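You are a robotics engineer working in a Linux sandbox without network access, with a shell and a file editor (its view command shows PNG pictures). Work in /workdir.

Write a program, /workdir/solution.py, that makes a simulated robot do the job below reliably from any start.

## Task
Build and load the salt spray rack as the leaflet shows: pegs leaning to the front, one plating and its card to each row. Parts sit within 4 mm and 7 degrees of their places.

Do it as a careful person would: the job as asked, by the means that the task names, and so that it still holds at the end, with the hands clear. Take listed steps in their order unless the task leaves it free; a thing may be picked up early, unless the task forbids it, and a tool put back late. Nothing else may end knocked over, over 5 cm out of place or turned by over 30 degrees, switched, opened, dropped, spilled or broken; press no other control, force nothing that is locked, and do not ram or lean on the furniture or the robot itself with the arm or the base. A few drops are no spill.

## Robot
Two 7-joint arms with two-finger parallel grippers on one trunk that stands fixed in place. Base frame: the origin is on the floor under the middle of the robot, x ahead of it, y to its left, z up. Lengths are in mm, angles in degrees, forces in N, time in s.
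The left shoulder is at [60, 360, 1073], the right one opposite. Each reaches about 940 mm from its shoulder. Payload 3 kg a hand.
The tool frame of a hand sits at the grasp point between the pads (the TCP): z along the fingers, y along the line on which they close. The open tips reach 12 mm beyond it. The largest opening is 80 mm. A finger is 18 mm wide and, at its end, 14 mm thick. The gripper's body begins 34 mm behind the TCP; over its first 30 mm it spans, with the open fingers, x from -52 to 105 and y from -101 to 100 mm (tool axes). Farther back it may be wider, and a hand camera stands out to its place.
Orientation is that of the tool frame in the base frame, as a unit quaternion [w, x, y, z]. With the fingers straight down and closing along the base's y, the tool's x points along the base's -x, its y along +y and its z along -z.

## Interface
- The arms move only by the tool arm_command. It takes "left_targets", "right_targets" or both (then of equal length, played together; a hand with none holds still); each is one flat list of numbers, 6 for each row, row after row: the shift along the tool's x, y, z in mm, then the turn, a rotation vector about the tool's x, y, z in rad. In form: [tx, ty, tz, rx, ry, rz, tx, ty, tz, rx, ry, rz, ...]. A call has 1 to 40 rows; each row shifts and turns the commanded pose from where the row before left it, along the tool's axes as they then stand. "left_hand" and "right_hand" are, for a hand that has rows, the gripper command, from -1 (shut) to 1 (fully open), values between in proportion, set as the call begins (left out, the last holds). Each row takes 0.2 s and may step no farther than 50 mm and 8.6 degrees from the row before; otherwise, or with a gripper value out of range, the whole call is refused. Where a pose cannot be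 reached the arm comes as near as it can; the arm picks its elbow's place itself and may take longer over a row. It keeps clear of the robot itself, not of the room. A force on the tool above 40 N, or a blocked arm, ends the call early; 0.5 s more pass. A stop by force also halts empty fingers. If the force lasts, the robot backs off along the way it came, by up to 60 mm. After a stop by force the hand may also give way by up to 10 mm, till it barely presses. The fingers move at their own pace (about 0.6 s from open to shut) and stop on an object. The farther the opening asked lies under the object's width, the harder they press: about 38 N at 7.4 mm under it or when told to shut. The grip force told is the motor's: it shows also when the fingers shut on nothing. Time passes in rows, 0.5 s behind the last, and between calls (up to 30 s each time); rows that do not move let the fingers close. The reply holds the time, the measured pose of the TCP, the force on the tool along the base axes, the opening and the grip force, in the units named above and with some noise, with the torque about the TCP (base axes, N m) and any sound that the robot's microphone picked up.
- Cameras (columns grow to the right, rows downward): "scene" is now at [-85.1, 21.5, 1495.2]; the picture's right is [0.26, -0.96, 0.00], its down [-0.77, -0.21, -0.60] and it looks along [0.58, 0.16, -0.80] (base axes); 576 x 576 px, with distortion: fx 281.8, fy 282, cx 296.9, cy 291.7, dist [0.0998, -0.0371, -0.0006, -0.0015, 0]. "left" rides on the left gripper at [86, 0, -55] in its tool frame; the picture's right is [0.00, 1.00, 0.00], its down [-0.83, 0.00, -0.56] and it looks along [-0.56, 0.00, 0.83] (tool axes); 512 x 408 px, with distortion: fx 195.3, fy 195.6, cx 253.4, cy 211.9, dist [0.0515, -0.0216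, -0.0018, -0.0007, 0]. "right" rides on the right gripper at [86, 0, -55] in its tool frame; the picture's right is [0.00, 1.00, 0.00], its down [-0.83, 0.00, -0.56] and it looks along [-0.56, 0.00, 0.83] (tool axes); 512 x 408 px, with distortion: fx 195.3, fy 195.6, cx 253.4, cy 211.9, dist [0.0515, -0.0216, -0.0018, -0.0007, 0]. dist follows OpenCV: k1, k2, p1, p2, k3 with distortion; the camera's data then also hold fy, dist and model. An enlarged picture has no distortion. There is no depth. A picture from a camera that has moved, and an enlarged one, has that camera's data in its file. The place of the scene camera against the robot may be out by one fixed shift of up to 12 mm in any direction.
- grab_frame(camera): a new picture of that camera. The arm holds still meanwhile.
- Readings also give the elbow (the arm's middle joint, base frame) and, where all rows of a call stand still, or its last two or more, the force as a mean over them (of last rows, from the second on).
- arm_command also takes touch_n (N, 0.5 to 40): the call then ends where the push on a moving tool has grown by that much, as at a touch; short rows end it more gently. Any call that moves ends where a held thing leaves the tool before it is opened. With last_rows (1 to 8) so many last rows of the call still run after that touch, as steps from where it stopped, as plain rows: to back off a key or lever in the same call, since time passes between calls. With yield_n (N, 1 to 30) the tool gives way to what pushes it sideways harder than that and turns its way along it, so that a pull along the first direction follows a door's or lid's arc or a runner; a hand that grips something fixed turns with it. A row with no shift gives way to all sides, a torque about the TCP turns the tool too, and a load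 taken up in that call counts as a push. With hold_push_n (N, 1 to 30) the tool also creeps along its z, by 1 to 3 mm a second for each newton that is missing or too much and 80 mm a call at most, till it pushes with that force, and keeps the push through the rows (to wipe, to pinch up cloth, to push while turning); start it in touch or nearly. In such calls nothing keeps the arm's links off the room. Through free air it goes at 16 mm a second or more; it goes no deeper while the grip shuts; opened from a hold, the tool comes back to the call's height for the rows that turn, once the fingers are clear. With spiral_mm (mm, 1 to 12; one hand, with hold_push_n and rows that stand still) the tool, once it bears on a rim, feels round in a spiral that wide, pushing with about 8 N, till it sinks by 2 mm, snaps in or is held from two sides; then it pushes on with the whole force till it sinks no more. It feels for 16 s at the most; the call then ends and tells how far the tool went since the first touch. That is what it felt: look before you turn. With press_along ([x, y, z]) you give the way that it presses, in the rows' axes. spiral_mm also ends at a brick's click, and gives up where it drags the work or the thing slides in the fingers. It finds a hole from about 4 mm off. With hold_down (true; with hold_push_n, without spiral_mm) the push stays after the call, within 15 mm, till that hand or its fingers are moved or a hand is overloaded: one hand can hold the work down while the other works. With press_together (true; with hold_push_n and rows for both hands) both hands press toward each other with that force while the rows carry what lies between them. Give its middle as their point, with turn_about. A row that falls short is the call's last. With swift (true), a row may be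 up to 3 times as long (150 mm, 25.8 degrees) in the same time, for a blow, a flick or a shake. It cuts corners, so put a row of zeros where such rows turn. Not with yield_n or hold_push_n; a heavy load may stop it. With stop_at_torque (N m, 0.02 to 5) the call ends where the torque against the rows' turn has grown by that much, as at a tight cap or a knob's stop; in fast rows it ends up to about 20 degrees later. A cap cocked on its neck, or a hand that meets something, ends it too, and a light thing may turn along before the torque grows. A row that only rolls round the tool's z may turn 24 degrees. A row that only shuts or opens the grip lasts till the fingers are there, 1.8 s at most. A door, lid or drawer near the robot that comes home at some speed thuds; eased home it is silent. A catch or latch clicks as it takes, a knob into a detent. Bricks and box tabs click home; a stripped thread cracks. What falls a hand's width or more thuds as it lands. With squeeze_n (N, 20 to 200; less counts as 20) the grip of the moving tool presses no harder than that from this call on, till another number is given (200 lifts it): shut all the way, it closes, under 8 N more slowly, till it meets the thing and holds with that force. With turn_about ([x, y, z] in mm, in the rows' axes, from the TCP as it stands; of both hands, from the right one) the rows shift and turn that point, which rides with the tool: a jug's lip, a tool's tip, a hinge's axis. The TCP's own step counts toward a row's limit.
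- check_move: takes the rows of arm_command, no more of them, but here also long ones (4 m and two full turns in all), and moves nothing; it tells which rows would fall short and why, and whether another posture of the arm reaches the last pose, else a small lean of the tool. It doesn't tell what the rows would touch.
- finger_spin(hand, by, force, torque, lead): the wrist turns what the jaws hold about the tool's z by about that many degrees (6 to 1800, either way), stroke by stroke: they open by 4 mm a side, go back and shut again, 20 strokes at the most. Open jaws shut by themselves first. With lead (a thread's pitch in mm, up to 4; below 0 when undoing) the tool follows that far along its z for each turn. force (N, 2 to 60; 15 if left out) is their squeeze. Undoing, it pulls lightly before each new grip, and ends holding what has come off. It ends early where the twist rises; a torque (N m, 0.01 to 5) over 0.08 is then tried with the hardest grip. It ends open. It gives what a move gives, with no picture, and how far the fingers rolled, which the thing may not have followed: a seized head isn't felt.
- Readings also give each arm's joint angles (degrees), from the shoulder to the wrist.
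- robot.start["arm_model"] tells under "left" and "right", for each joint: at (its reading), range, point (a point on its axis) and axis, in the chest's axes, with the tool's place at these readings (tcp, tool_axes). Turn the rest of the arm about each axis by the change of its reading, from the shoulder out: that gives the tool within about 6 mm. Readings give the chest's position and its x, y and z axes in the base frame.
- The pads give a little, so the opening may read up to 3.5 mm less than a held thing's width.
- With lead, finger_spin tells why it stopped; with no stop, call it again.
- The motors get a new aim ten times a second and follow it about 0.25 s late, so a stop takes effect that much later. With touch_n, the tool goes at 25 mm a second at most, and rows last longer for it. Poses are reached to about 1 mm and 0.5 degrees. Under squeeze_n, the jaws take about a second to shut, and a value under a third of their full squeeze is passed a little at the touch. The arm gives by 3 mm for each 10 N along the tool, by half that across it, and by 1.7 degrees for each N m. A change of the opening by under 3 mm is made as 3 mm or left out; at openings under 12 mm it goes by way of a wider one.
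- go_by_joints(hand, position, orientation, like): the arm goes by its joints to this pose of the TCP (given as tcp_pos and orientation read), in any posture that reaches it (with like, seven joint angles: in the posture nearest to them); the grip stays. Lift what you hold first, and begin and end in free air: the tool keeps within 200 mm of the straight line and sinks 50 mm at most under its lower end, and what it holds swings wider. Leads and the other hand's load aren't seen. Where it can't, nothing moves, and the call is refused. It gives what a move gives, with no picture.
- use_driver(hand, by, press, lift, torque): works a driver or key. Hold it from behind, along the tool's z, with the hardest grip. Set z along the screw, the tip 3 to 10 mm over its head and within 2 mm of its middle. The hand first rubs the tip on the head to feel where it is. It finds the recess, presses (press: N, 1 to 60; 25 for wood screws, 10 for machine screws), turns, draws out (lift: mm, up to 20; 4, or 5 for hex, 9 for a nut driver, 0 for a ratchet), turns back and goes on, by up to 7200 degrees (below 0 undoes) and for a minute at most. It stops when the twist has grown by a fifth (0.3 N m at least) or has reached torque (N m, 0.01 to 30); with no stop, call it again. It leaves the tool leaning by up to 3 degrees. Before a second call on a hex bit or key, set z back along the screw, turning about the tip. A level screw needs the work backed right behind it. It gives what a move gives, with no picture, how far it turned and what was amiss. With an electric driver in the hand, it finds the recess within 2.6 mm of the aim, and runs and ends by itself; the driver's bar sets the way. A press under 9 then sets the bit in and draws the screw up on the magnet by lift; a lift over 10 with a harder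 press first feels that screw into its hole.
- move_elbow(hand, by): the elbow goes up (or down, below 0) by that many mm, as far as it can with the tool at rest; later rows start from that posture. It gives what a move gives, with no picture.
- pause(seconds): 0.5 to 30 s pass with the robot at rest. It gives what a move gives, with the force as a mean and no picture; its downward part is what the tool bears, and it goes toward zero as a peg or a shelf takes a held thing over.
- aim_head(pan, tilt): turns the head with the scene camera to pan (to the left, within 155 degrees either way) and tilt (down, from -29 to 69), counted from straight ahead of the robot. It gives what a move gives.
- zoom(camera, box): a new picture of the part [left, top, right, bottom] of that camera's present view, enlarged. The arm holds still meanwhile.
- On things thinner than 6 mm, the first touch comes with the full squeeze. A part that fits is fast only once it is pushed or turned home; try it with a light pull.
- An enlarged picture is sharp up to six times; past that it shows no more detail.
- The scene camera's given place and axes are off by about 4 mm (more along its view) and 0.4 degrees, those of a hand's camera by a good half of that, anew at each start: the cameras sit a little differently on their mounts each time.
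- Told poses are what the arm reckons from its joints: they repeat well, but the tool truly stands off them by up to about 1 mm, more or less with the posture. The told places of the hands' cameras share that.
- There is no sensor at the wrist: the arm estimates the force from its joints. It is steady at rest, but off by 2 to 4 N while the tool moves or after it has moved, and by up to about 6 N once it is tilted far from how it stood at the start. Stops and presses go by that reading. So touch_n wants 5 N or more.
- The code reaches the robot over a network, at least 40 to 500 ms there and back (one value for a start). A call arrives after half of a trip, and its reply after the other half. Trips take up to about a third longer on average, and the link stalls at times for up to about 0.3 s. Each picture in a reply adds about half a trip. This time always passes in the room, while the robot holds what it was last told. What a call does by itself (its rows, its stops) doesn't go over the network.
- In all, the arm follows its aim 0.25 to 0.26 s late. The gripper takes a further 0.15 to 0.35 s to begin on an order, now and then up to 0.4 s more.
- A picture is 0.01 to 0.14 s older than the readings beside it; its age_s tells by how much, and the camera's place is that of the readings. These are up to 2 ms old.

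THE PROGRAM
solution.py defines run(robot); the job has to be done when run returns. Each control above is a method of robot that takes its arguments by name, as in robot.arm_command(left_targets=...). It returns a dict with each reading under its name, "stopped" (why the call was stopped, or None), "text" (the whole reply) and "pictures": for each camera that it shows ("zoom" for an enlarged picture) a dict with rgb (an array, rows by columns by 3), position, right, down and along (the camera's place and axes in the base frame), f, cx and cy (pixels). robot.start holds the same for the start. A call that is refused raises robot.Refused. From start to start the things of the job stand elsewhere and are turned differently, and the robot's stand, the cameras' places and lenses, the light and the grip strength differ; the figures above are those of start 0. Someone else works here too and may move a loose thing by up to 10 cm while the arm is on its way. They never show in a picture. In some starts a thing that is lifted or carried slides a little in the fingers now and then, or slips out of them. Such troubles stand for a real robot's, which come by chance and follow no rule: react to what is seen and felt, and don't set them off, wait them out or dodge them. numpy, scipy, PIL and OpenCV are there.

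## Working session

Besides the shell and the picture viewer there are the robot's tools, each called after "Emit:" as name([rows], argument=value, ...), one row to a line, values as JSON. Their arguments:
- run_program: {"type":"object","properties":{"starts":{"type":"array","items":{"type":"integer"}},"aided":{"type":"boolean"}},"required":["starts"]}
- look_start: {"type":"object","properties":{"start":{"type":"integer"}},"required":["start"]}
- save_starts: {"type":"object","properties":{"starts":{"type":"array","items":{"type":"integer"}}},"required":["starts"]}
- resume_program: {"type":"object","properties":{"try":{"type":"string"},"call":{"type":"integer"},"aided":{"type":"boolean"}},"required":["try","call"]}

Start 0 reads:
time: 0.0
left_tcp_pos: [615.9, 216.3, 1018.6]
left_orientation: [0.001, 0.0, 1.0, 0.0]
left_contact_force: [0.0, 0.0, 0.0]
left_moment: [0.0, 0.0, 0.0]
left_width: 80.0
left_gripper_force: 0.0
left_joint angles: [9.8, 7.6, 4.8, 117.0, -0.8, 55.4, 15.1]
left_elbow: [179.9, 332.1, 1375.1]
right_tcp_pos: [577.1, -381.6, 1038.8]
right_orientation: [0.0, 0.0, 1.0, 0.0]
right_contact_force: [0.0, 0.0, 0.0]
right_moment: [0.0, 0.0, 0.0]
right_width: 80.0
right_gripper_force: 0.0
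right_joint angles: [-2.8, -3.1, 0.4, 127.2, 0.0, 55.8, -2.5]
right_elbow: [125.1, -363.0, 1393.0]
chest position: [0.1, -0.1, 1072.9]
chest axes: [[1.0, 0.0004, 0.0], [-0.0004, 1.0, 0.0], [0.0, 0.0, 1.0]]
head pan, tilt: [15.3, 53.3]
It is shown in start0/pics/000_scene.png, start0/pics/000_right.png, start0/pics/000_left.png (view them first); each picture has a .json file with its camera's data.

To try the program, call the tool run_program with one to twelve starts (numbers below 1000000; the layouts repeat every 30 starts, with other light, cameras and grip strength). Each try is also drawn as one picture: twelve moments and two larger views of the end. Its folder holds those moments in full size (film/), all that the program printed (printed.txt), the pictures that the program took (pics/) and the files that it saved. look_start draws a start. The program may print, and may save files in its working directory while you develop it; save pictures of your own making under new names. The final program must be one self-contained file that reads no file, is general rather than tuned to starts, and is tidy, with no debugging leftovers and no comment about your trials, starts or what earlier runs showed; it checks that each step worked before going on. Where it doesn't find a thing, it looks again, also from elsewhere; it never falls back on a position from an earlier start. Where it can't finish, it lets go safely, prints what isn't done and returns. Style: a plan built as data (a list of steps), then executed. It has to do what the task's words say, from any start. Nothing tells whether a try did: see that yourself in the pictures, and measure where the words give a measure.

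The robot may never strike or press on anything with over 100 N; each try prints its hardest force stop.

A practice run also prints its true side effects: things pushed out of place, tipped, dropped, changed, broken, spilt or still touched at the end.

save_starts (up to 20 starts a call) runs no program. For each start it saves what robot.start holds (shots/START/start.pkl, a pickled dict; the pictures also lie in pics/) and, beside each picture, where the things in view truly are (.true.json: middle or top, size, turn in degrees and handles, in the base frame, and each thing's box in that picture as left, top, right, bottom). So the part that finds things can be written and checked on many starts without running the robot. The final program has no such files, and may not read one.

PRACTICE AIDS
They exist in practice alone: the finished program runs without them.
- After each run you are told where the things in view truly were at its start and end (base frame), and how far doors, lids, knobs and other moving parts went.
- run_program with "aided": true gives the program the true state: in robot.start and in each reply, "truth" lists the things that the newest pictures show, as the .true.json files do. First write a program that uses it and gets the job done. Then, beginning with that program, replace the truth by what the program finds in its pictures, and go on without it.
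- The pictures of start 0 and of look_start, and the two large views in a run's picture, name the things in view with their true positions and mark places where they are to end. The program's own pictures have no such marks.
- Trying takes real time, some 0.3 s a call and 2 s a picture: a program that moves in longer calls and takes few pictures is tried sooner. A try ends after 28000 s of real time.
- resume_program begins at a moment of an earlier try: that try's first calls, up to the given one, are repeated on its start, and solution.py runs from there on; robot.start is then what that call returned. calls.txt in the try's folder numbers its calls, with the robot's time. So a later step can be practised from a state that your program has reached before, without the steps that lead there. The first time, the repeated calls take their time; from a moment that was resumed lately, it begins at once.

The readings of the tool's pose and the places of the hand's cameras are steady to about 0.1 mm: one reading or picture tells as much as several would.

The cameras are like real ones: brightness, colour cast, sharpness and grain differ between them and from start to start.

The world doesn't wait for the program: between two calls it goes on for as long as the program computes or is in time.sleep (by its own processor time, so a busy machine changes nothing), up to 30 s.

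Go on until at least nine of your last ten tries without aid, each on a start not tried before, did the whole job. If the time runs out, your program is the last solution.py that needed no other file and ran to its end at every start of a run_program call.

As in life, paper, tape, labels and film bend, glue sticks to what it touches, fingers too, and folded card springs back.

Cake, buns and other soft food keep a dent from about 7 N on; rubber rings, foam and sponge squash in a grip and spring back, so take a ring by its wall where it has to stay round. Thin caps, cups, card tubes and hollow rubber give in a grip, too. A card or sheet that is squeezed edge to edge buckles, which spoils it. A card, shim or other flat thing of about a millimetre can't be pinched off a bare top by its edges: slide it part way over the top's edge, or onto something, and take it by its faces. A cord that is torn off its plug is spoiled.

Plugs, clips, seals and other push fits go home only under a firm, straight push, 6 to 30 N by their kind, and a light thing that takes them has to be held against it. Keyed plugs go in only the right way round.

```bash
cd /workdir; ls -laR . | head -50; cat start0/pics/*.json; nproc; free -g; python3 -V; pip list 2>/dev/null
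```

```text
.:
total 16
drwxr-xr-x  4 agent agent 4096 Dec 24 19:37 .
drwxr-xr-x 22 root  root  4096 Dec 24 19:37 ..
drwxr-xr-x  2 agent agent 4096 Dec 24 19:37 pics
drwxr-xr-x  3 agent agent 4096 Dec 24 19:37 start0

./pics:
total 8
drwxr-xr-x 2 agent agent 4096 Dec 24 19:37 .
drwxr-xr-x 4 agent agent 4096 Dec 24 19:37 ..

./start0:
total 12
drwxr-xr-x 3 agent agent 4096 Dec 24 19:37 .
drwxr-xr-x 4 agent agent 4096 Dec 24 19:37 ..
drwxr-xr-x 2 agent agent 4096 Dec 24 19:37 pics

./start0/pics:
total 1056
drwxr-xr-x 2 agent agent   4096 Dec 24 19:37 .
drwxr-xr-x 3 agent agent   4096 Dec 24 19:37 ..
-rw-r--r-- 1 agent agent    274 Jan  1  1970 000_left.json
-rw-r--r-- 1 agent agent 273600 Jan  1  1970 000_left.png
-rw-r--r-- 1 agent agent    276 Jan  1  1970 000_right.json
-rw-r--r-- 1 agent agent 298907 Jan  1  1970 000_right.png
-rw-r--r-- 1 agent agent    274 Jan  1  1970 000_scene.json
-rw-r--r-- 1 agent agent 483774 Jan  1  1970 000_scene.png
{"position": [530.0, 216.1, 1072.4], "right": [-0.0003, 1.0, -0.0001], "down": [0.8258, 0.0002, 0.5639], "along": [0.5639, 0.0002, -0.8258], "f": 195.3, "cx": 253.4, "cy": 211.9, "fy": 195.6, "dist": [0.0515, -0.0216, -0.0018, -0.0007, 0], "model": "radial", "age_s": 0.026}{"position": [491.8, -382.4, 1093.1], "right": [-0.0008, 1.0, -0.0008], "down": [0.8266, 0.0011, 0.5628], "along": [0.5628, -0.0001, -0.8266], "f": 195.3, "cx": 253.4, "cy": 211.9, "fy": 195.6, "dist": [0.0515, -0.0216, -0.0018, -0.0007, 0], "model": "radial", "age_s": 0.022}{"position": [-85.1, 21.5, 1495.2], "right": [0.2638, -0.9646, 0.0], "down": [-0.7729, -0.2114, -0.5982], "along": [0.577, 0.1578, -0.8013], "f": 281.8, "cx": 296.9, "cy": 291.7, "fy": 282.0, "dist": [0.0998, -0.0371, -0.0006, -0.0015, 0], "model": "radial", "age_s": 0.052}2
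               total        used        free      shared  buff/cache   available
Mem:               3           0           3           0           0           3
Swap:              0           0           0
Python 3.13.15
```

View /workdir/start0/pics/000_scene.png

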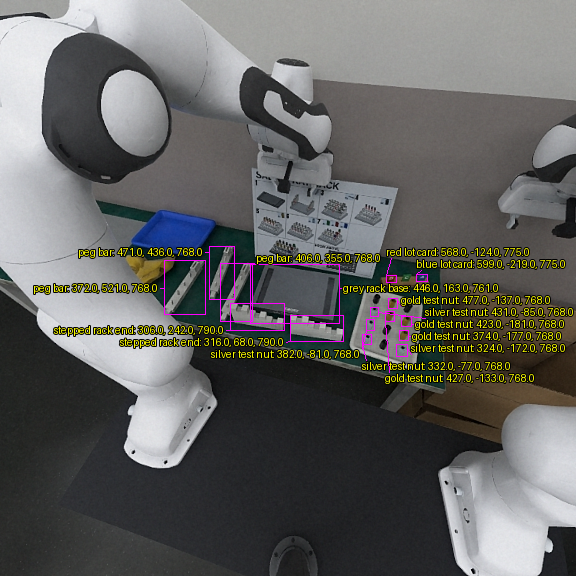

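View /workdir/start0/pics/000_left.png

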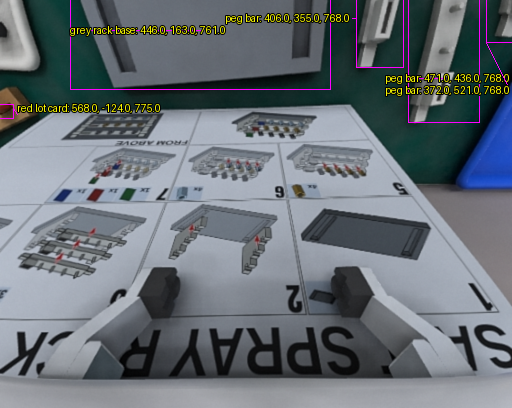

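View /workdir/start0/pics/000_right.png

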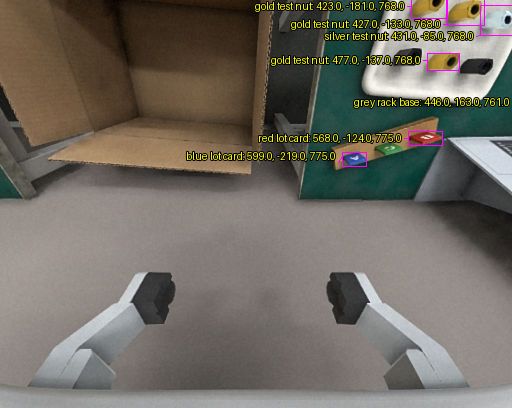

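Emit:
save_starts(starts=[0,1,2,3,4,5,6,7,8,9,10,11,12,13,14,15,16,17,18,19])

```text
shots/0: start.pkl, pics/000_scene.true.json, pics/000_right.true.json, pics/000_left.true.json
shots/1: start.pkl, pics/000_scene.true.json, pics/000_right.true.json, pics/000_left.true.json
shots/2: start.pkl, pics/000_scene.true.json, pics/000_right.true.json, pics/000_left.true.json
shots/3: start.pkl, pics/000_scene.true.json, pics/000_right.true.json, pics/000_left.true.json
shots/4: start.pkl, pics/000_scene.true.json, pics/000_right.true.json, pics/000_left.true.json
shots/5: start.pkl, pics/000_scene.true.json, pics/000_right.true.json, pics/000_left.true.json
shots/6: start.pkl, pics/000_scene.true.json, pics/000_right.true.json, pics/000_left.true.json
shots/7: start.pkl, pics/000_scene.true.json, pics/000_right.true.json, pics/000_left.true.json
shots/8: start.pkl, pics/000_scene.true.json, pics/000_right.true.json, pics/000_left.true.json
shots/9: start.pkl, pics/000_scene.true.json, pics/000_right.true.json, pics/000_left.true.json
shots/10: start.pkl, pics/000_scene.true.json, pics/000_right.true.json, pics/000_left.true.json
shots/11: start.pkl, pics/000_scene.true.json, pics/000_right.true.json, pics/000_left.true.json
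shots/12: start.pkl, pics/000_scene.true.json, pics/000_right.true.json, pics/000_left.true.json
shots/13: start.pkl, pics/000_scene.true.json, pics/000_right.true.json, pics/000_left.true.json
shots/14: start.pkl, pics/000_scene.true.json, pics/000_right.true.json, pics/000_left.true.json
shots/15: start.pkl, pics/000_scene.true.json, pics/000_right.true.json, pics/000_left.true.json
shots/16: start.pkl, pics/000_scene.true.json, pics/000_right.true.json, pics/000_left.true.json
shots/17: start.pkl, pics/000_scene.true.json, pics/000_right.true.json, pics/000_left.true.json
shots/18: start.pkl, pics/000_scene.true.json, pics/000_right.true.json, pics/000_left.true.json
shots/19: start.pkl, pics/000_scene.true.json, pics/000_right.true.json, pics/000_left.true.json
```

Emit:
look_start(start=1)

```text
time: 0.0
left_tcp_pos: [574.0, 272.3, 1074.4]
left_orientation: [0.0, -0.001, 1.0, 0.0]
left_contact_force: [0.0, 0.0, 0.0]
left_moment: [0.0, 0.0, 0.0]
left_width: 79.9
left_gripper_force: 0.0
left_joint angles: [4.4, -4.5, 5.2, 123.3, 0.5, 61.1, 9.4]
left_elbow: [115.9, 348.0, 1394.0]
right_tcp_pos: [643.5, -255.5, 1098.3]
right_orientation: [0.0, 0.0, 1.0, 0.0]
right_contact_force: [0.0, 0.0, 0.0]
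right_moment: [0.0, 0.0, 0.0]
right_width: 79.9
right_gripper_force: 0.0
right_joint angles: [5.2, 6.6, 5.2, 106.1, -0.6, 67.3, 10.6]
right_elbow: [176.8, -342.0, 1377.0]
chest position: [0.2, -0.1, 1073.1]
chest axes: [[1.0, 0.0004, 0.0], [-0.0004, 1.0, 0.0], [0.0, 0.0, 1.0]]
head pan, tilt: [20.6, 49.7]
pictures: runs/002_start1/pics/000_scene.png, runs/002_start1/pics/000_right.png, runs/002_start1/pics/000_left.png
```

```bash
cd /workdir; ls -R shots/0 runs; cat shots/0/pics/000_scene.true.json; echo; cat shots/0/pics/000_left.true.json; python3 -c "
import pickle
d=pickle.load(open('shots/0/start.pkl','rb'))
for k,v in d.items():
    if k=='pictures':
        for c,p in v.items(): print(c,{kk:(vv if kk!='rgb' else vv.shape) for kk,vv in p.items()})
    else: print(k,v)
"; python3 -c "import cv2,scipy,numpy,PIL;print(cv2.__version__,scipy.__version__,numpy.__version__,PIL.__version__)"; python3 -c "import matplotlib"; which gcc g++
```

```text
runs:
002_start1

runs/002_start1:
pics

runs/002_start1/pics:
000_left.json
000_left.png
000_right.json
000_right.png
000_scene.json
000_scene.png

shots/0:
pics
start.pkl

shots/0/pics:
000_left.json
000_left.png
000_left.true.json
000_right.json
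000_right.png
000_right.true.json
000_scene.json
000_scene.png
000_scene.true.json
{"time_s": 0.0, "things": [{"name": "grey rack base", "centre": [446.0, 163.0, 761.0], "size": [260.0, 180.0, 22.0], "yaw": -86.0, "tilt": 0, "foot_top_z": [750.0, 772.0], "box": [250, 264, 339, 323]}, {"name": "stepped rack end", "centre": [306.0, 242.0, 790.0], "size": [18.0, 150.0, 80.0], "yaw": 5.0, "tilt": 0, "foot_top_z": [750.0, 830.0], "box": [230, 303, 284, 330]}, {"name": "stepped rack end", "centre": [316.0, 68.0, 790.0], "size": [18.0, 150.0, 80.0], "yaw": 6.0, "tilt": 0, "foot_top_z": [750.0, 830.0], "box": [290, 315, 343, 341]}, {"name": "peg bar", "centre": [406.0, 355.0, 768.0], "size": [236.0, 24.0, 36.0], "yaw": 1.0, "tilt": 0, "foot_top_z": [750.0, 786.0], "box": [220, 263, 252, 321]}, {"name": "silver test nut", "centre": [382.0, -81.0, 768.0], "size": [20.0, 17.0, 30.0], "yaw": -95.0, "tilt": 0, "foot_top_z": [753.0, 783.0], "box": [366, 319, 374, 330]}, {"name": "silver test nut", "centre": [332.0, -77.0, 768.0], "size": [20.0, 17.0, 30.0], "yaw": -95.0, "tilt": 0, "foot_top_z": [753.0, 783.0], "box": [362, 334, 371, 344]}, {"name": "silver test nut", "centre": [324.0, -172.0, 768.0], "size": [20.0, 17.0, 30.0], "yaw": -95.0, "tilt": 0, "foot_top_z": [753.0, 783.0], "box": [396, 344, 407, 356]}, {"name": "silver test nut", "centre": [431.0, -85.0, 768.0], "size": [20.0, 17.0, 30.0], "yaw": -95.0, "tilt": 0, "foot_top_z": [753.0, 783.0], "box": [370, 307, 378, 316]}, {"name": "blue lot card", "centre": [599.0, -219.0, 775.0], "size": [24.0, 4.0, 40.0], "yaw": -72.0, "tilt": 0, "foot_top_z": [755.0, 795.0], "box": [416, 274, 427, 281]}, {"name": "peg bar", "centre": [471.0, 436.0, 768.0], "size": [236.0, 24.0, 36.0], "yaw": 8.0, "tilt": 0, "foot_top_z": [750.0, 786.0],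 "box": [209, 246, 234, 299]}, {"name": "gold test nut", "centre": [423.0, -181.0, 768.0], "size": [20.0, 17.0, 30.0], "yaw": -95.0, "tilt": 0, "foot_top_z": [753.0, 783.0], "box": [401, 316, 411, 326]}, {"name": "gold test nut", "centre": [374.0, -177.0, 768.0], "size": [20.0, 17.0, 30.0], "yaw": -95.0, "tilt": 0, "foot_top_z": [753.0, 783.0], "box": [399, 330, 408, 340]}, {"name": "gold test nut", "centre": [477.0, -137.0, 768.0], "size": [20.0, 17.0, 30.0], "yaw": -95.0, "tilt": 0, "foot_top_z": [753.0, 783.0], "box": [388, 298, 397, 308]}, {"name": "gold test nut", "centre": [427.0, -133.0, 768.0], "size": [20.0, 17.0, 30.0], "yaw": -95.0, "tilt": 0, "foot_top_z": [753.0, 783.0], "box": [385, 311, 394, 321]}, {"name": "red lot card", "centre": [568.0, -124.0, 775.0], "size": [24.0, 4.0, 40.0], "yaw": -72.0, "tilt": 0, "foot_top_z": [755.0, 795.0], "box": [386, 275, 396, 282]}, {"name": "peg bar", "centre": [372.0, 521.0, 768.0], "size": [236.0, 24.0, 36.0], "yaw": 0.0, "tilt": 0, "foot_top_z": [750.0, 786.0], "box": [164, 260, 205, 314]}]}
{"time_s": 0.0, "things": [{"name": "grey rack base", "centre": [446.0, 163.0, 761.0], "size": [260.0, 180.0, 22.0], "yaw": -86.0, "tilt": 0, "foot_top_z": [750.0, 772.0], "box": [70, -25, 330, 89]}, {"name": "stepped rack end", "centre": [306.0, 242.0, 790.0], "size": [18.0, 150.0, 80.0], "yaw": 5.0, "tilt": 0, "foot_top_z": [750.0, 830.0]}, {"name": "stepped rack end", "centre": [316.0, 68.0, 790.0], "size": [18.0, 150.0, 80.0], "yaw": 6.0, "tilt": 0, "foot_top_z": [750.0, 830.0]}, {"name": "peg bar", "centre": [406.0, 355.0, 768.0], "size": [236.0, 24.0, 36.0], "yaw": 1.0, "tilt": 0, "foot_top_z": [750.0, 786.0], "box": [356, -25, 403, 67]}, {"name": "silver test nut", "centre": [382.0, -81.0, 768.0], "size": [20.0, 17.0, 30.0],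 "yaw": -95.0, "tilt": 0, "foot_top_z": [753.0, 783.0]}, {"name": "silver test nut", "centre": [332.0, -77.0, 768.0], "size": [20.0, 17.0, 30.0], "yaw": -95.0, "tilt": 0, "foot_top_z": [753.0, 783.0]}, {"name": "silver test nut", "centre": [324.0, -172.0, 768.0], "size": [20.0, 17.0, 30.0], "yaw": -95.0, "tilt": 0, "foot_top_z": [753.0, 783.0]}, {"name": "silver test nut", "centre": [431.0, -85.0, 768.0], "size": [20.0, 17.0, 30.0], "yaw": -95.0, "tilt": 0, "foot_top_z": [753.0, 783.0]}, {"name": "blue lot card", "centre": [599.0, -219.0, 775.0], "size": [24.0, 4.0, 40.0], "yaw": -72.0, "tilt": 0, "foot_top_z": [755.0, 795.0]}, {"name": "peg bar", "centre": [471.0, 436.0, 768.0], "size": [236.0, 24.0, 36.0], "yaw": 8.0, "tilt": 0, "foot_top_z": [750.0, 786.0], "box": [408, -23, 479, 122]}, {"name": "gold test nut", "centre": [423.0, -181.0, 768.0], "size": [20.0, 17.0, 30.0], "yaw": -95.0, "tilt": 0, "foot_top_z": [753.0, 783.0]}, {"name": "gold test nut", "centre": [374.0, -177.0, 768.0], "size": [20.0, 17.0, 30.0], "yaw": -95.0, "tilt": 0, "foot_top_z": [753.0, 783.0]}, {"name": "gold test nut", "centre": [477.0, -137.0, 768.0], "size": [20.0, 17.0, 30.0], "yaw": -95.0, "tilt": 0, "foot_top_z": [753.0, 783.0]}, {"name": "gold test nut", "centre": [427.0, -133.0, 768.0], "size": [20.0, 17.0, 30.0], "yaw": -95.0, "tilt": 0, "foot_top_z": [753.0, 783.0]}, {"name": "red lot card", "centre": [568.0, -124.0, 775.0], "size": [24.0, 4.0, 40.0], "yaw": -72.0, "tilt": 0, "foot_top_z": [755.0, 795.0], "box": [-23, 104, 13, 118]}, {"name": "peg bar", "centre": [372.0, 521.0, 768.0], "size": [236.0, 24.0, 36.0], "yaw": 0.0, "tilt": 0, "foot_top_z": [750.0, 786.0], "box": [486, -12, 529, 42]}]}stopped None
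text time: 0.0
left_tcp_pos: [615.9, 216.3, 1018.6]
left_orientation: [0.001, 0.0, 1.0, 0.0]
left_contact_force: [0.0, 0.0, 0.0]
left_moment: [0.0, 0.0, 0.0]
left_width: 80.0
left_gripper_force: 0.0
left_joint angles: [9.8, 7.6, 4.8, 117.0, -0.8, 55.4, 15.1]
left_elbow: [179.9, 332.1, 1375.1]
right_tcp_pos: [577.1, -381.6, 1038.8]
right_orientation: [0.0, 0.0, 1.0, 0.0]
right_contact_force: [0.0, 0.0, 0.0]
right_moment: [0.0, 0.0, 0.0]
right_width: 80.0
right_gripper_force: 0.0
right_joint angles: [-2.8, -3.1, 0.4, 127.2, 0.0, 55.8, -2.5]
right_elbow: [125.1, -363.0, 1393.0]
chest position: [0.1, -0.1, 1072.9]
chest axes: [[1.0, 0.0004, 0.0], [-0.0004, 1.0, 0.0], [0.0, 0.0, 1.0]]
head pan, tilt: [15.3, 53.3]
time 0.0
left_tcp_pos [615.9, 216.3, 1018.6]
left_orientation [0.001, 0.0, 1.0, 0.0]
left_contact_force [0.0, 0.0, 0.0]
left_moment [0.0, 0.0, 0.0]
left_width 80.0
left_gripper_force 0.0
left_joint angles [9.8, 7.6, 4.8, 117.0, -0.8, 55.4, 15.1]
left_elbow [179.9, 332.1, 1375.1]
right_tcp_pos [577.1, -381.6, 1038.8]
right_orientation [0.0, 0.0, 1.0, 0.0]
right_contact_force [0.0, 0.0, 0.0]
right_moment [0.0, 0.0, 0.0]
right_width 80.0
right_gripper_force 0.0
right_joint angles [-2.8, -3.1, 0.4, 127.2, 0.0, 55.8, -2.5]
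right_elbow [125.1, -363.0, 1393.0]
chest position [0.1, -0.1, 1072.9]
chest axes [[1.0, 0.0004, 0.0], [-0.0004, 1.0, 0.0], [0.0, 0.0, 1.0]]
head pan, tilt [15.3, 53.3]
scene {'position': array([ -85.1,   21.5, 1495.2]), 'right': array([ 0.2638, -0.9646,  0.    ]), 'down': array([-0.7729, -0.2114, -0.5982]), 'along': array([ 0.577 ,  0.1578, -0.8013]), 'f': 281.8, 'cx': 296.9, 'cy': 291.7, 'fy': 282.0, 'dist': array([ 0.0998, -0.0371, -0.0006, -0.0015,  0.    ]), 'model': 'radial', 'age_s': 0.052, 'rgb': (576, 576, 3)}
right {'position': array([ 491.8, -382.4, 1093.1]), 'right': array([-8.e-04,  1.e+00, -8.e-04]), 'down': array([0.8266, 0.0011, 0.5628]), 'along': array([ 5.628e-01, -1.000e-04, -8.266e-01]), 'f': 195.3, 'cx': 253.4, 'cy': 211.9, 'fy': 195.6, 'dist': array([ 0.0515, -0.0216, -0.0018, -0.0007,  0.    ]), 'model': 'radial', 'age_s': 0.022, 'rgb': (408, 512, 3)}
left {'position': array([ 530. ,  216.1, 1072.4]), 'right': array([-3.e-04,  1.e+00, -1.e-04]), 'down': array([8.258e-01, 2.000e-04, 5.639e-01]), 'along': array([ 5.639e-01,  2.000e-04, -8.258e-01]), 'f': 195.3, 'cx': 253.4, 'cy': 211.9, 'fy': 195.6, 'dist': array([ 0.0515, -0.0216, -0.0018, -0.0007,  0.    ]), 'model': 'radial', 'age_s': 0.026, 'rgb': (408, 512, 3)}
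arm_model {'left': {'at': [9.83, 7.58, 4.82, 117.02, -0.84, 55.37, 15.07], 'range': [[-164.0, 164.0], [-99.0, 99.0], [-164.0, 164.0], [6.0, 174.0], [-164.0, 164.0], [-33.0, 179.0], [-209.0, 119.0]], 'point': [[60.0, 360.0, 0.0], [60.0, 360.0, 0.0], [101.1, 352.9, 313.2], [180.2, 332.1, 302.4], [531.0, 238.9, 152.4], [531.0, 238.9, 152.4], [616.1, 216.1, 45.5]], 'axis': [[0.0, 0.0, -1.0], [0.1708, 0.9853, 0.0], [-0.13, 0.0225, -0.9913], [0.2523, 0.9676, -0.0111], [-0.7952, 0.2138, 0.5675], [0.2604, 0.9655, 0.001], [-0.0012, -0.0007, 1.0]], 'slides': [False, False, False, False, False, False, False], 'tcp': [616.2, 216.2, -54.5], 'tool_axes': [[-1.0, 0.0003, -0.0012], [0.0003, 1.0, 0.0007], [0.0012, 0.0007, -1.0]]}, 'right': {'at': [-2.78, -3.09, 0.35, 127.25, 0.02, 55.84, -2.46], 'range': [[-164.0, 164.0], [-99.0, 99.0], [-164.0, 164.0], [6.0, 174.0], [-164.0, 164.0], [-33.0, 179.0], [-209.0, 119.0]], 'point': [[60.0, -360.0, 0.0], [60.0, -360.0, 0.0], [43.0, -359.2, 315.5], [125.3, -362.7, 320.0], [489.0, -378.2, 172.6], [489.0, -378.2, 172.6], [577.0, -381.9, 65.6]], 'axis': [[0.0, 0.0, 1.0], [0.0486, 0.9988, 0.0], [-0.0538, 0.0026, 0.9985], [0.0424, 0.9991, -0.0003], [0.8267, -0.0353, -0.5615], [0.0426, 0.9991, -0.0001], [0.0, -0.0001, -1.0]], 'slides': [False, False, False, False, False, False, False], 'tcp': [577.0, -381.9, -34.4], 'tool_axes': [[-1.0, -0.0003, 0.0], [-0.0003, 1.0, -0.0001], [0.0, -0.0001, -1.0]]}}
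4.12.0 1.16.1 2.3.5 12.3.0Traceback (most recent call last):
  File "<string>", line 1, in <module>
    import matplotlib
ModuleNotFoundError: No module named 'matplotlib'
which: no gcc in (/usr/local/sbin:/usr/local/bin:/usr/sbin:/usr/bin:/sbin:/bin)
which: no g++ in (/usr/local/sbin:/usr/local/bin:/usr/sbin:/usr/bin:/sbin:/bin)
```

View /workdir/runs/002_start1/pics/000_scene.png

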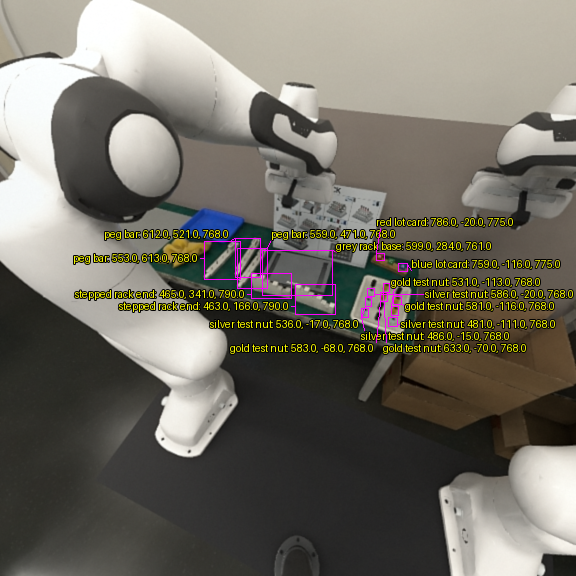

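Emit:
save_starts(starts=[20,21,22,23,24,25,26,27,28,29])

```text
shots/20: start.pkl, pics/000_scene.true.json, pics/000_right.true.json, pics/000_left.true.json
shots/21: start.pkl, pics/000_scene.true.json, pics/000_right.true.json, pics/000_left.true.json
shots/22: start.pkl, pics/000_scene.true.json, pics/000_right.true.json, pics/000_left.true.json
shots/23: start.pkl, pics/000_scene.true.json, pics/000_right.true.json, pics/000_left.true.json
shots/24: start.pkl, pics/000_scene.true.json, pics/000_right.true.json, pics/000_left.true.json
shots/25: start.pkl, pics/000_scene.true.json, pics/000_right.true.json, pics/000_left.true.json
shots/26: start.pkl, pics/000_scene.true.json, pics/000_right.true.json, pics/000_left.true.json
shots/27: start.pkl, pics/000_scene.true.json, pics/000_right.true.json, pics/000_left.true.json
shots/28: start.pkl, pics/000_scene.true.json, pics/000_right.true.json, pics/000_left.true.json
shots/29: start.pkl, pics/000_scene.true.json, pics/000_right.true.json, pics/000_left.true.json
```

```bash
cd /workdir; cat > summ.py <<'E'
import json,pickle
for s in range(30):
    t=json.load(open(f'shots/{s}/pics/000_scene.true.json'))['things']
    d=pickle.load(open(f'shots/{s}/start.pkl','rb'))
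    print('---',s,d['head pan, tilt'],d['left_tcp_pos'],d['right_tcp_pos'],len(t))
    def f(n): return ' '.join(f"({x['centre'][0]:.0f},{x['centre'][1]:.0f},{x['centre'][2]:.0f}|{x['yaw']:.0f})" for x in t if n in x['name'])
    print(' base',f('base'),' ends',f('end'),' bars',f('bar'))
    print(' cards',[(x['name'][:3],x['centre'][:2],x['yaw']) for x in t if 'card' in x['name']], set(x['name'] for x in t if 'nut' in x['name']), [x for x in t if 'nut' in x['name']][0]['centre'],[x for x in t if 'nut' in x['name']][0]['yaw'])
E
python3 summ.py
python3 - <<'E'
import cv2,numpy as np
ims=[cv2.imread(f'/workdir/shots/{s}/pics/000_scene.png')[150:430,100:500] for s in range(12)]
ims=[cv2.resize(i,None,fx=1.3,fy=1.3,interpolation=cv2.INTER_CUBIC) for i in ims]
cv2.imwrite('/workdir/pics/m.png',np.vstack([np.hstack(ims[i:i+3]) for i in range(0,12,3)]))
E
```

```text
--- 0 [15.3, 53.3] [615.9, 216.3, 1018.6] [577.1, -381.6, 1038.8] 16
 base (446,163,761|-86)  ends (306,242,790|5) (316,68,790|6)  bars (406,355,768|1) (471,436,768|8) (372,521,768|0)
 cards [('blu', [599.0, -219.0], -72.0), ('red', [568.0, -124.0], -72.0)] {'gold test nut', 'silver test nut'} [382.0, -81.0, 768.0] -95.0
--- 1 [20.6, 49.7] [574.0, 272.3, 1074.4] [643.5, -255.5, 1098.3] 16
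 base (599,284,761|-85)  ends (465,341,790|5) (463,166,790|-4)  bars (559,471,768|-1) (612,521,768|4) (553,613,768|-4)
 cards [('blu', [759.0, -116.0], -106.0), ('red', [786.0, -20.0], -106.0)] {'gold test nut', 'silver test nut'} [536.0, -17.0, 768.0] -93.0
--- 2 [17.7, 51.5] [656.2, 209.6, 1033.0] [561.7, -274.2, 1043.0] 16
 base (500,180,761|-89)  ends (359,280,790|-7) (360,98,790|8)  bars (434,422,768|-1) (577,473,768|-2) (576,557,768|-171)
 cards [('blu', [685.0, -165.0], -71.0), ('red', [652.0, -70.0], -71.0)] {'gold test nut', 'silver test nut'} [436.0, -49.0, 768.0] -91.0
--- 3 [8.8, 51.0] [478.6, 76.4, 1045.5] [486.9, -370.9, 1015.4] 16
 base (548,104,761|-92)  ends (396,181,790|-14) (407,1,790|4)  bars (504,299,768|-3) (532,372,768|-3) (513,448,768|-6)
 cards [('blu', [744.0, -289.0], -94.0), ('red', [751.0, -189.0], -94.0)] {'gold test nut', 'silver test nut'} [460.0, -156.0, 768.0] -89.0
--- 4 [18.6, 42.2] [635.7, 242.2, 1070.2] [527.1, -269.1, 1077.6] 16
 base (539,204,761|-85)  ends (400,289,790|6) (409,109,790|-3)  bars (508,412,768|4) (513,468,768|-2) (580,544,768|170)
 cards [('blu', [706.0, -154.0], -112.0), ('red', [743.0, -61.0], -112.0)] {'gold test nut', 'silver test nut'} [472.0, -60.0, 768.0] -82.0
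--- 5 [15.8, 54.3] [452.9, 172.6, 1029.6] [465.2, -248.2, 1029.5] 16
 base (443,208,761|-86)  ends (286,294,790|1) (308,109,790|-2)  bars (409,405,768|-1) (498,462,768|1) (394,513,768|177)
 cards [('blu', [620.0, -164.0], -103.0), ('red', [642.0, -67.0], -103.0)] {'gold test nut', 'silver test nut'} [370.0, -56.0, 768.0] -86.0
--- 6 [7.9, 45.5] [572.2, 143.3, 1097.6] [463.3, -259.3, 1077.9] 16
 base (484,116,761|-93)  ends (326,236,790|0) (347,67,790|-2)  bars (480,330,768|-7) (436,406,768|-9) (553,514,768|178)
 cards [('blu', [624.0, -231.0], -88.0), ('red', [621.0, -131.0], -88.0)] {'gold test nut', 'silver test nut'} [443.0, -105.0, 768.0] -90.0
--- 7 [17.6, 47.7] [478.1, 280.6, 1076.6] [613.6, -218.8, 1050.2] 16
 base (457,260,761|-91)  ends (317,380,790|3) (311,186,790|-13)  bars (397,507,768|3) (422,577,768|-1) (522,634,768|1)
 cards [('blu', [614.0, -80.0], -70.0), ('red', [581.0, 14.0], -70.0)] {'gold test nut', 'silver test nut'} [381.0, 34.0, 768.0] -93.0
--- 8 [15.6, 54.0] [513.2, 182.3, 1017.3] [465.1, -220.6, 1026.3] 16
 base (442,232,761|-86)  ends (295,302,790|-7) (309,128,790|0)  bars (418,420,768|-1) (425,468,768|0) (446,518,768|-175)
 cards [('blu', [639.0, -192.0], -81.0), ('red', [623.0, -94.0], -81.0)] {'gold test nut', 'silver test nut'} [373.0, -43.0, 768.0] -82.0
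--- 9 [22.5, 54.1] [560.2, 299.9, 994.7] [500.0, -130.3, 1004.3] 16
 base (443,269,761|-90)  ends (291,327,790|-5) (289,149,790|-6)  bars (434,460,768|7) (417,529,768|-3) (395,600,768|12)
 cards [('blu', [583.0, -138.0], -98.0), ('red', [598.0, -39.0], -98.0)] {'gold test nut', 'silver test nut'} [383.0, -7.0, 768.0] -86.0
--- 10 [10.5, 49.1] [520.7, 114.0, 1081.5] [471.3, -258.7, 1010.1] 16
 base (589,134,761|-88)  ends (460,240,790|0) (433,25,790|5)  bars (584,348,768|0) (418,284,768|90) (702,442,768|154)
 cards [('blu', [737.0, -248.0], -90.0), ('red', [737.0, -148.0], -90.0)] {'gold test nut', 'silver test nut'} [534.0, -116.0, 768.0] -88.0
--- 11 [17.8, 48.9] [524.2, 178.2, 1009.6] [523.0, -321.5, 1099.9] 16
 base (600,169,761|-86)  ends (446,294,790|8) (447,96,790|7)  bars (549,416,768|-1) (557,483,768|2) (529,560,768|-175)
 cards [('blu', [794.0, -178.0], -59.0), ('red', [744.0, -92.0], -59.0)] {'gold test nut', 'silver test nut'} [532.0, -52.0, 768.0] -89.0
--- 12 [24.0, 52.0] [609.7, 324.0, 1063.9] [515.4, -194.7, 1070.1] 16
 base (497,272,761|-95)  ends (350,391,790|-3) (347,210,790|2)  bars (483,515,768|0) (438,576,768|-2) (472,649,768|-13)
 cards [('blu', [633.0, -94.0], -91.0), ('red', [634.0, 6.0], -91.0)] {'gold test nut', 'silver test nut'} [423.0, 54.0, 768.0] -95.0
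--- 13 [18.3, 49.8] [492.9, 269.9, 1033.5] [515.8, -155.2, 1101.1] 16
 base (539,262,761|-96)  ends (404,339,790|0) (382,151,790|3)  bars (507,455,768|-2) (512,519,768|2) (565,592,768|-9)
 cards [('blu', [674.0, -125.0], -91.0), ('red', [676.0, -25.0], -91.0)] {'gold test nut', 'silver test nut'} [490.0, 1.0, 768.0] -94.0
--- 14 [15.1, 48.0] [622.9, 174.8, 1023.8] [599.0, -303.1, 1017.9] 16
 base (603,212,761|-94)  ends (471,291,790|3) (465,83,790|-7)  bars (556,401,768|3) (600,467,768|-7) (552,564,768|-1)
 cards [('blu', [757.0, -168.0], -66.0), ('red', [717.0, -76.0], -66.0)] {'gold test nut', 'silver test nut'} [520.0, -72.0, 768.0] -86.0
--- 15 [24.3, 51.3] [560.2, 294.4, 1031.7] [669.9, -142.4, 1062.7] 16
 base (490,280,761|-92)  ends (330,402,790|-2) (352,196,790|9)  bars (478,467,768|-12) (453,569,768|4) (476,647,768|0)
 cards [('blu', [638.0, -84.0], -78.0), ('red', [617.0, 13.0], -78.0)] {'gold test nut', 'silver test nut'} [434.0, 36.0, 768.0] -90.0
--- 16 [15.3, 55.4] [566.6, 260.1, 1048.0] [468.1, -237.4, 1008.0] 16
 base (587,191,761|-86)  ends (448,283,790|-6) (433,104,790|-5)  bars (568,420,768|-1) (591,474,768|-4) (636,557,768|-5)
 cards [('blu', [750.0, -166.0], -93.0), ('red', [755.0, -67.0], -93.0)] {'gold test nut', 'silver test nut'} [529.0, -41.0, 768.0] -93.0
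--- 17 [9.7, 55.3] [513.4, 21.7, 1005.9] [494.7, -450.5, 1093.3] 16
 base (447,68,761|-91)  ends (304,187,790|3) (309,5,790|12)  bars (386,306,768|-4) (454,382,768|-2) (436,462,768|-2)
 cards [('blu', [580.0, -290.0], -80.0), ('red', [564.0, -192.0], -80.0)] {'gold test nut', 'silver test nut'} [370.0, -140.0, 768.0] -86.0
--- 18 [14.2, 51.3] [653.3, 230.2, 1073.9] [495.0, -244.6, 1031.4] 16
 base (551,182,761|-85)  ends (400,236,790|4) (401,65,790|-10)  bars (532,370,768|1) (513,424,768|-3) (501,521,768|2)
 cards [('blu', [668.0, -216.0], -88.0), ('red', [664.0, -116.0], -88.0)] {'gold test nut', 'silver test nut'} [484.0, -82.0, 768.0] -90.0
--- 19 [18.7, 60.1] [492.6, 246.8, 1089.7] [588.8, -329.2, 1027.9] 16
 base (559,199,761|-90)  ends (428,283,790|-8) (402,89,790|16)  bars (520,448,768|13) (368,328,768|-91) (604,534,768|178)
 cards [('blu', [678.0, -142.0], -80.0), ('red', [661.0, -43.0], -80.0)] {'gold test nut', 'silver test nut'} [475.0, -59.0, 768.0] -88.0
--- 20 [5.9, 56.1] [480.7, 66.7, 1014.5] [536.2, -373.7, 1005.7] 16
 base (537,131,761|-96)  ends (386,178,790|1) (410,10,790|0)  bars (518,314,768|5) (531,373,768|3) (493,448,768|-179)
 cards [('blu', [669.0, -291.0], -96.0), ('red', [679.0, -191.0], -96.0)] {'gold test nut', 'silver test nut'} [485.0, -127.0, 768.0] -88.0
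--- 21 [19.2, 51.5] [500.0, 229.5, 1082.2] [638.8, -222.4, 1003.6] 16
 base (541,255,761|-85)  ends (393,328,790|4) (381,149,790|-2)  bars (512,448,768|8) (566,532,768|-6) (537,601,768|176)
 cards [('blu', [690.0, -133.0], -111.0), ('red', [725.0, -39.0], -111.0)] {'gold test nut', 'silver test nut'} [462.0, 13.0, 768.0] -91.0
--- 22 [13.2, 52.8] [405.9, 62.6, 1059.3] [452.2, -336.0, 1102.2] 16
 base (446,137,761|-94)  ends (310,242,790|8) (313,58,790|-3)  bars (448,375,768|-1) (456,438,768|3) (543,514,768|5)
 cards [('blu', [640.0, -230.0], -69.0), ('red', [605.0, -137.0], -69.0)] {'gold test nut', 'silver test nut'} [381.0, -87.0, 768.0] -91.0
--- 23 [10.0, 54.1] [483.7, 36.6, 995.1] [539.8, -352.3, 998.6] 16
 base (458,82,761|-88)  ends (319,187,790|-15) (307,15,790|-5)  bars (419,290,768|0) (417,366,768|2) (449,439,768|175)
 cards [('blu', [602.0, -286.0], -102.0), ('red', [622.0, -188.0], -102.0)] {'gold test nut', 'silver test nut'} [371.0, -147.0, 768.0] -90.0
--- 24 [14.4, 50.4] [636.3, 153.7, 1022.7] [535.8, -340.9, 1023.6] 16
 base (530,157,761|-89)  ends (381,227,790|0) (410,60,790|0)  bars (516,356,768|7) (513,430,768|3) (533,491,768|7)
 cards [('blu', [732.0, -227.0], -68.0), ('red', [695.0, -134.0], -68.0)] {'gold test nut', 'silver test nut'} [485.0, -82.0, 768.0] -92.0
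--- 25 [10.6, 59.8] [456.3, 166.0, 999.8] [596.5, -302.6, 992.8] 16
 base (443,131,761|-83)  ends (303,257,790|3) (294,76,790|-8)  bars (397,365,768|1) (392,416,768|0) (386,488,768|-10)
 cards [('blu', [575.0, -199.0], -122.0), ('red', [628.0, -114.0], -122.0)] {'gold test nut', 'silver test nut'} [384.0, -90.0, 768.0] -94.0
--- 26 [12.3, 50.7] [566.0, 142.3, 1036.8] [483.0, -257.0, 1023.7] 16
 base (556,158,761|-92)  ends (412,236,790|-12) (396,28,790|-2)  bars (506,351,768|1) (573,425,768|177) (559,480,768|2)
 cards [('blu', [746.0, -224.0], -88.0), ('red', [742.0, -124.0], -88.0)] {'gold test nut', 'silver test nut'} [468.0, -128.0, 768.0] -89.0
--- 27 [17.1, 47.9] [547.7, 204.0, 1032.3] [611.5, -267.6, 1034.3] 16
 base (594,248,761|-82)  ends (439,328,790|4) (434,154,790|4)  bars (567,455,768|3) (575,518,768|0) (632,594,768|-13)
 cards [('blu', [766.0, -148.0], -91.0), ('red', [768.0, -48.0], -91.0)] {'gold test nut', 'silver test nut'} [541.0, -11.0, 768.0] -89.0
--- 28 [15.0, 54.7] [472.8, 109.9, 1038.6] [546.0, -390.1, 1089.4] 16
 base (437,145,761|-93)  ends (283,252,790|-1) (289,65,790|6)  bars (429,335,768|-11) (488,427,768|-3) (447,493,768|-3)
 cards [('blu', [652.0, -238.0], -81.0), ('red', [636.0, -140.0], -81.0)] {'gold test nut', 'silver test nut'} [362.0, -117.0, 768.0] -88.0
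--- 29 [12.2, 54.9] [524.3, 172.3, 1003.1] [494.5, -225.8, 1035.3] 16
 base (533,202,761|-88)  ends (393,288,790|7) (402,103,790|-7)  bars (511,409,768|-7) (577,486,768|-3) (528,558,768|175)
 cards [('blu', [682.0, -195.0], -81.0), ('red', [667.0, -96.0], -81.0)] {'gold test nut', 'silver test nut'} [472.0, -34.0, 768.0] -92.0
```

View /workdir/pics/m.png

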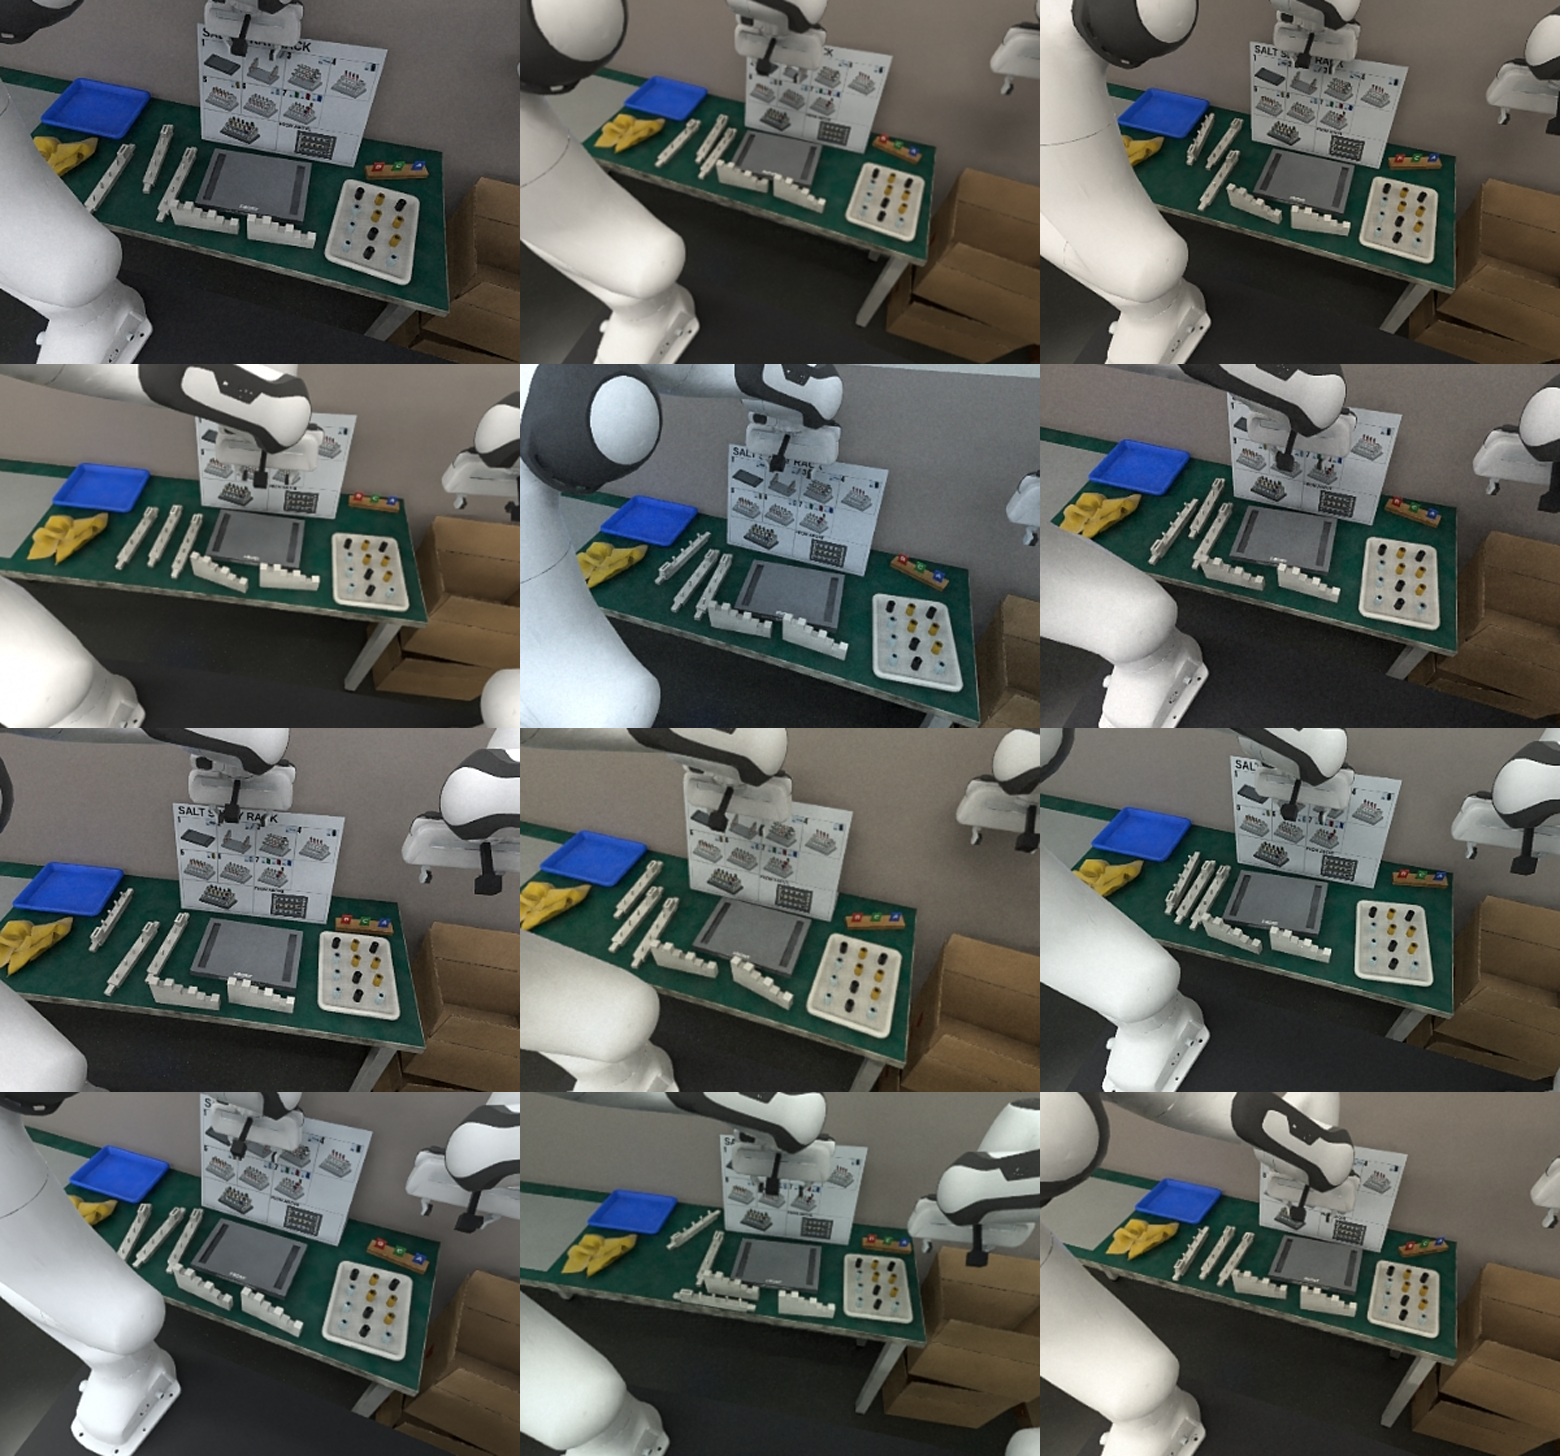

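```bash
cd /workdir; cat > solution.py <<'E'
import numpy as np
from scipy.spatial.transform import Rotation as Rot
def quat_R(q): return Rot.from_quat([q[1],q[2],q[3],q[0]]).as_matrix()
def proj(p,X):
    d=np.array(X)-p['position']; z=d@p['along']; x=d@p['right']/z; y=d@p['down']/z
    r=x*x+y*y; k=p['dist']; s=1+k[0]*r+k[1]*r*r
    return p['cx']+p['f']*x*s,p['cy']+p['f']*y*s
def run(robot):
    s=robot.start
    r=robot.arm_command(left_targets=[0,40,-20,0,0,0]*8)
    print(r['text']); print(r.keys(), r['pictures'].keys())
    r=robot.grab_frame(camera='scene'); p=r['pictures']['scene']
    print(r['text'])
    for b in [(245,160,405,290),(250,165,330,225),(320,170,400,230),(250,205,330,265),(320,205,400,265),(250,230,330,290),(320,230,400,290),(245,255,345,335),(225,290,305,350),(280,295,360,355),(160,240,260,330),(345,285,425,370),(375,260,435,300)]:
        r=robot.zoom(camera='scene',box=list(b))
        z=r['pictures']['zoom']; print(b,z['rgb'].shape,{k:v for k,v in z.items() if k!='rgb'},r['time'])
    print(r['text'])
E
```

```text
(no output)
```

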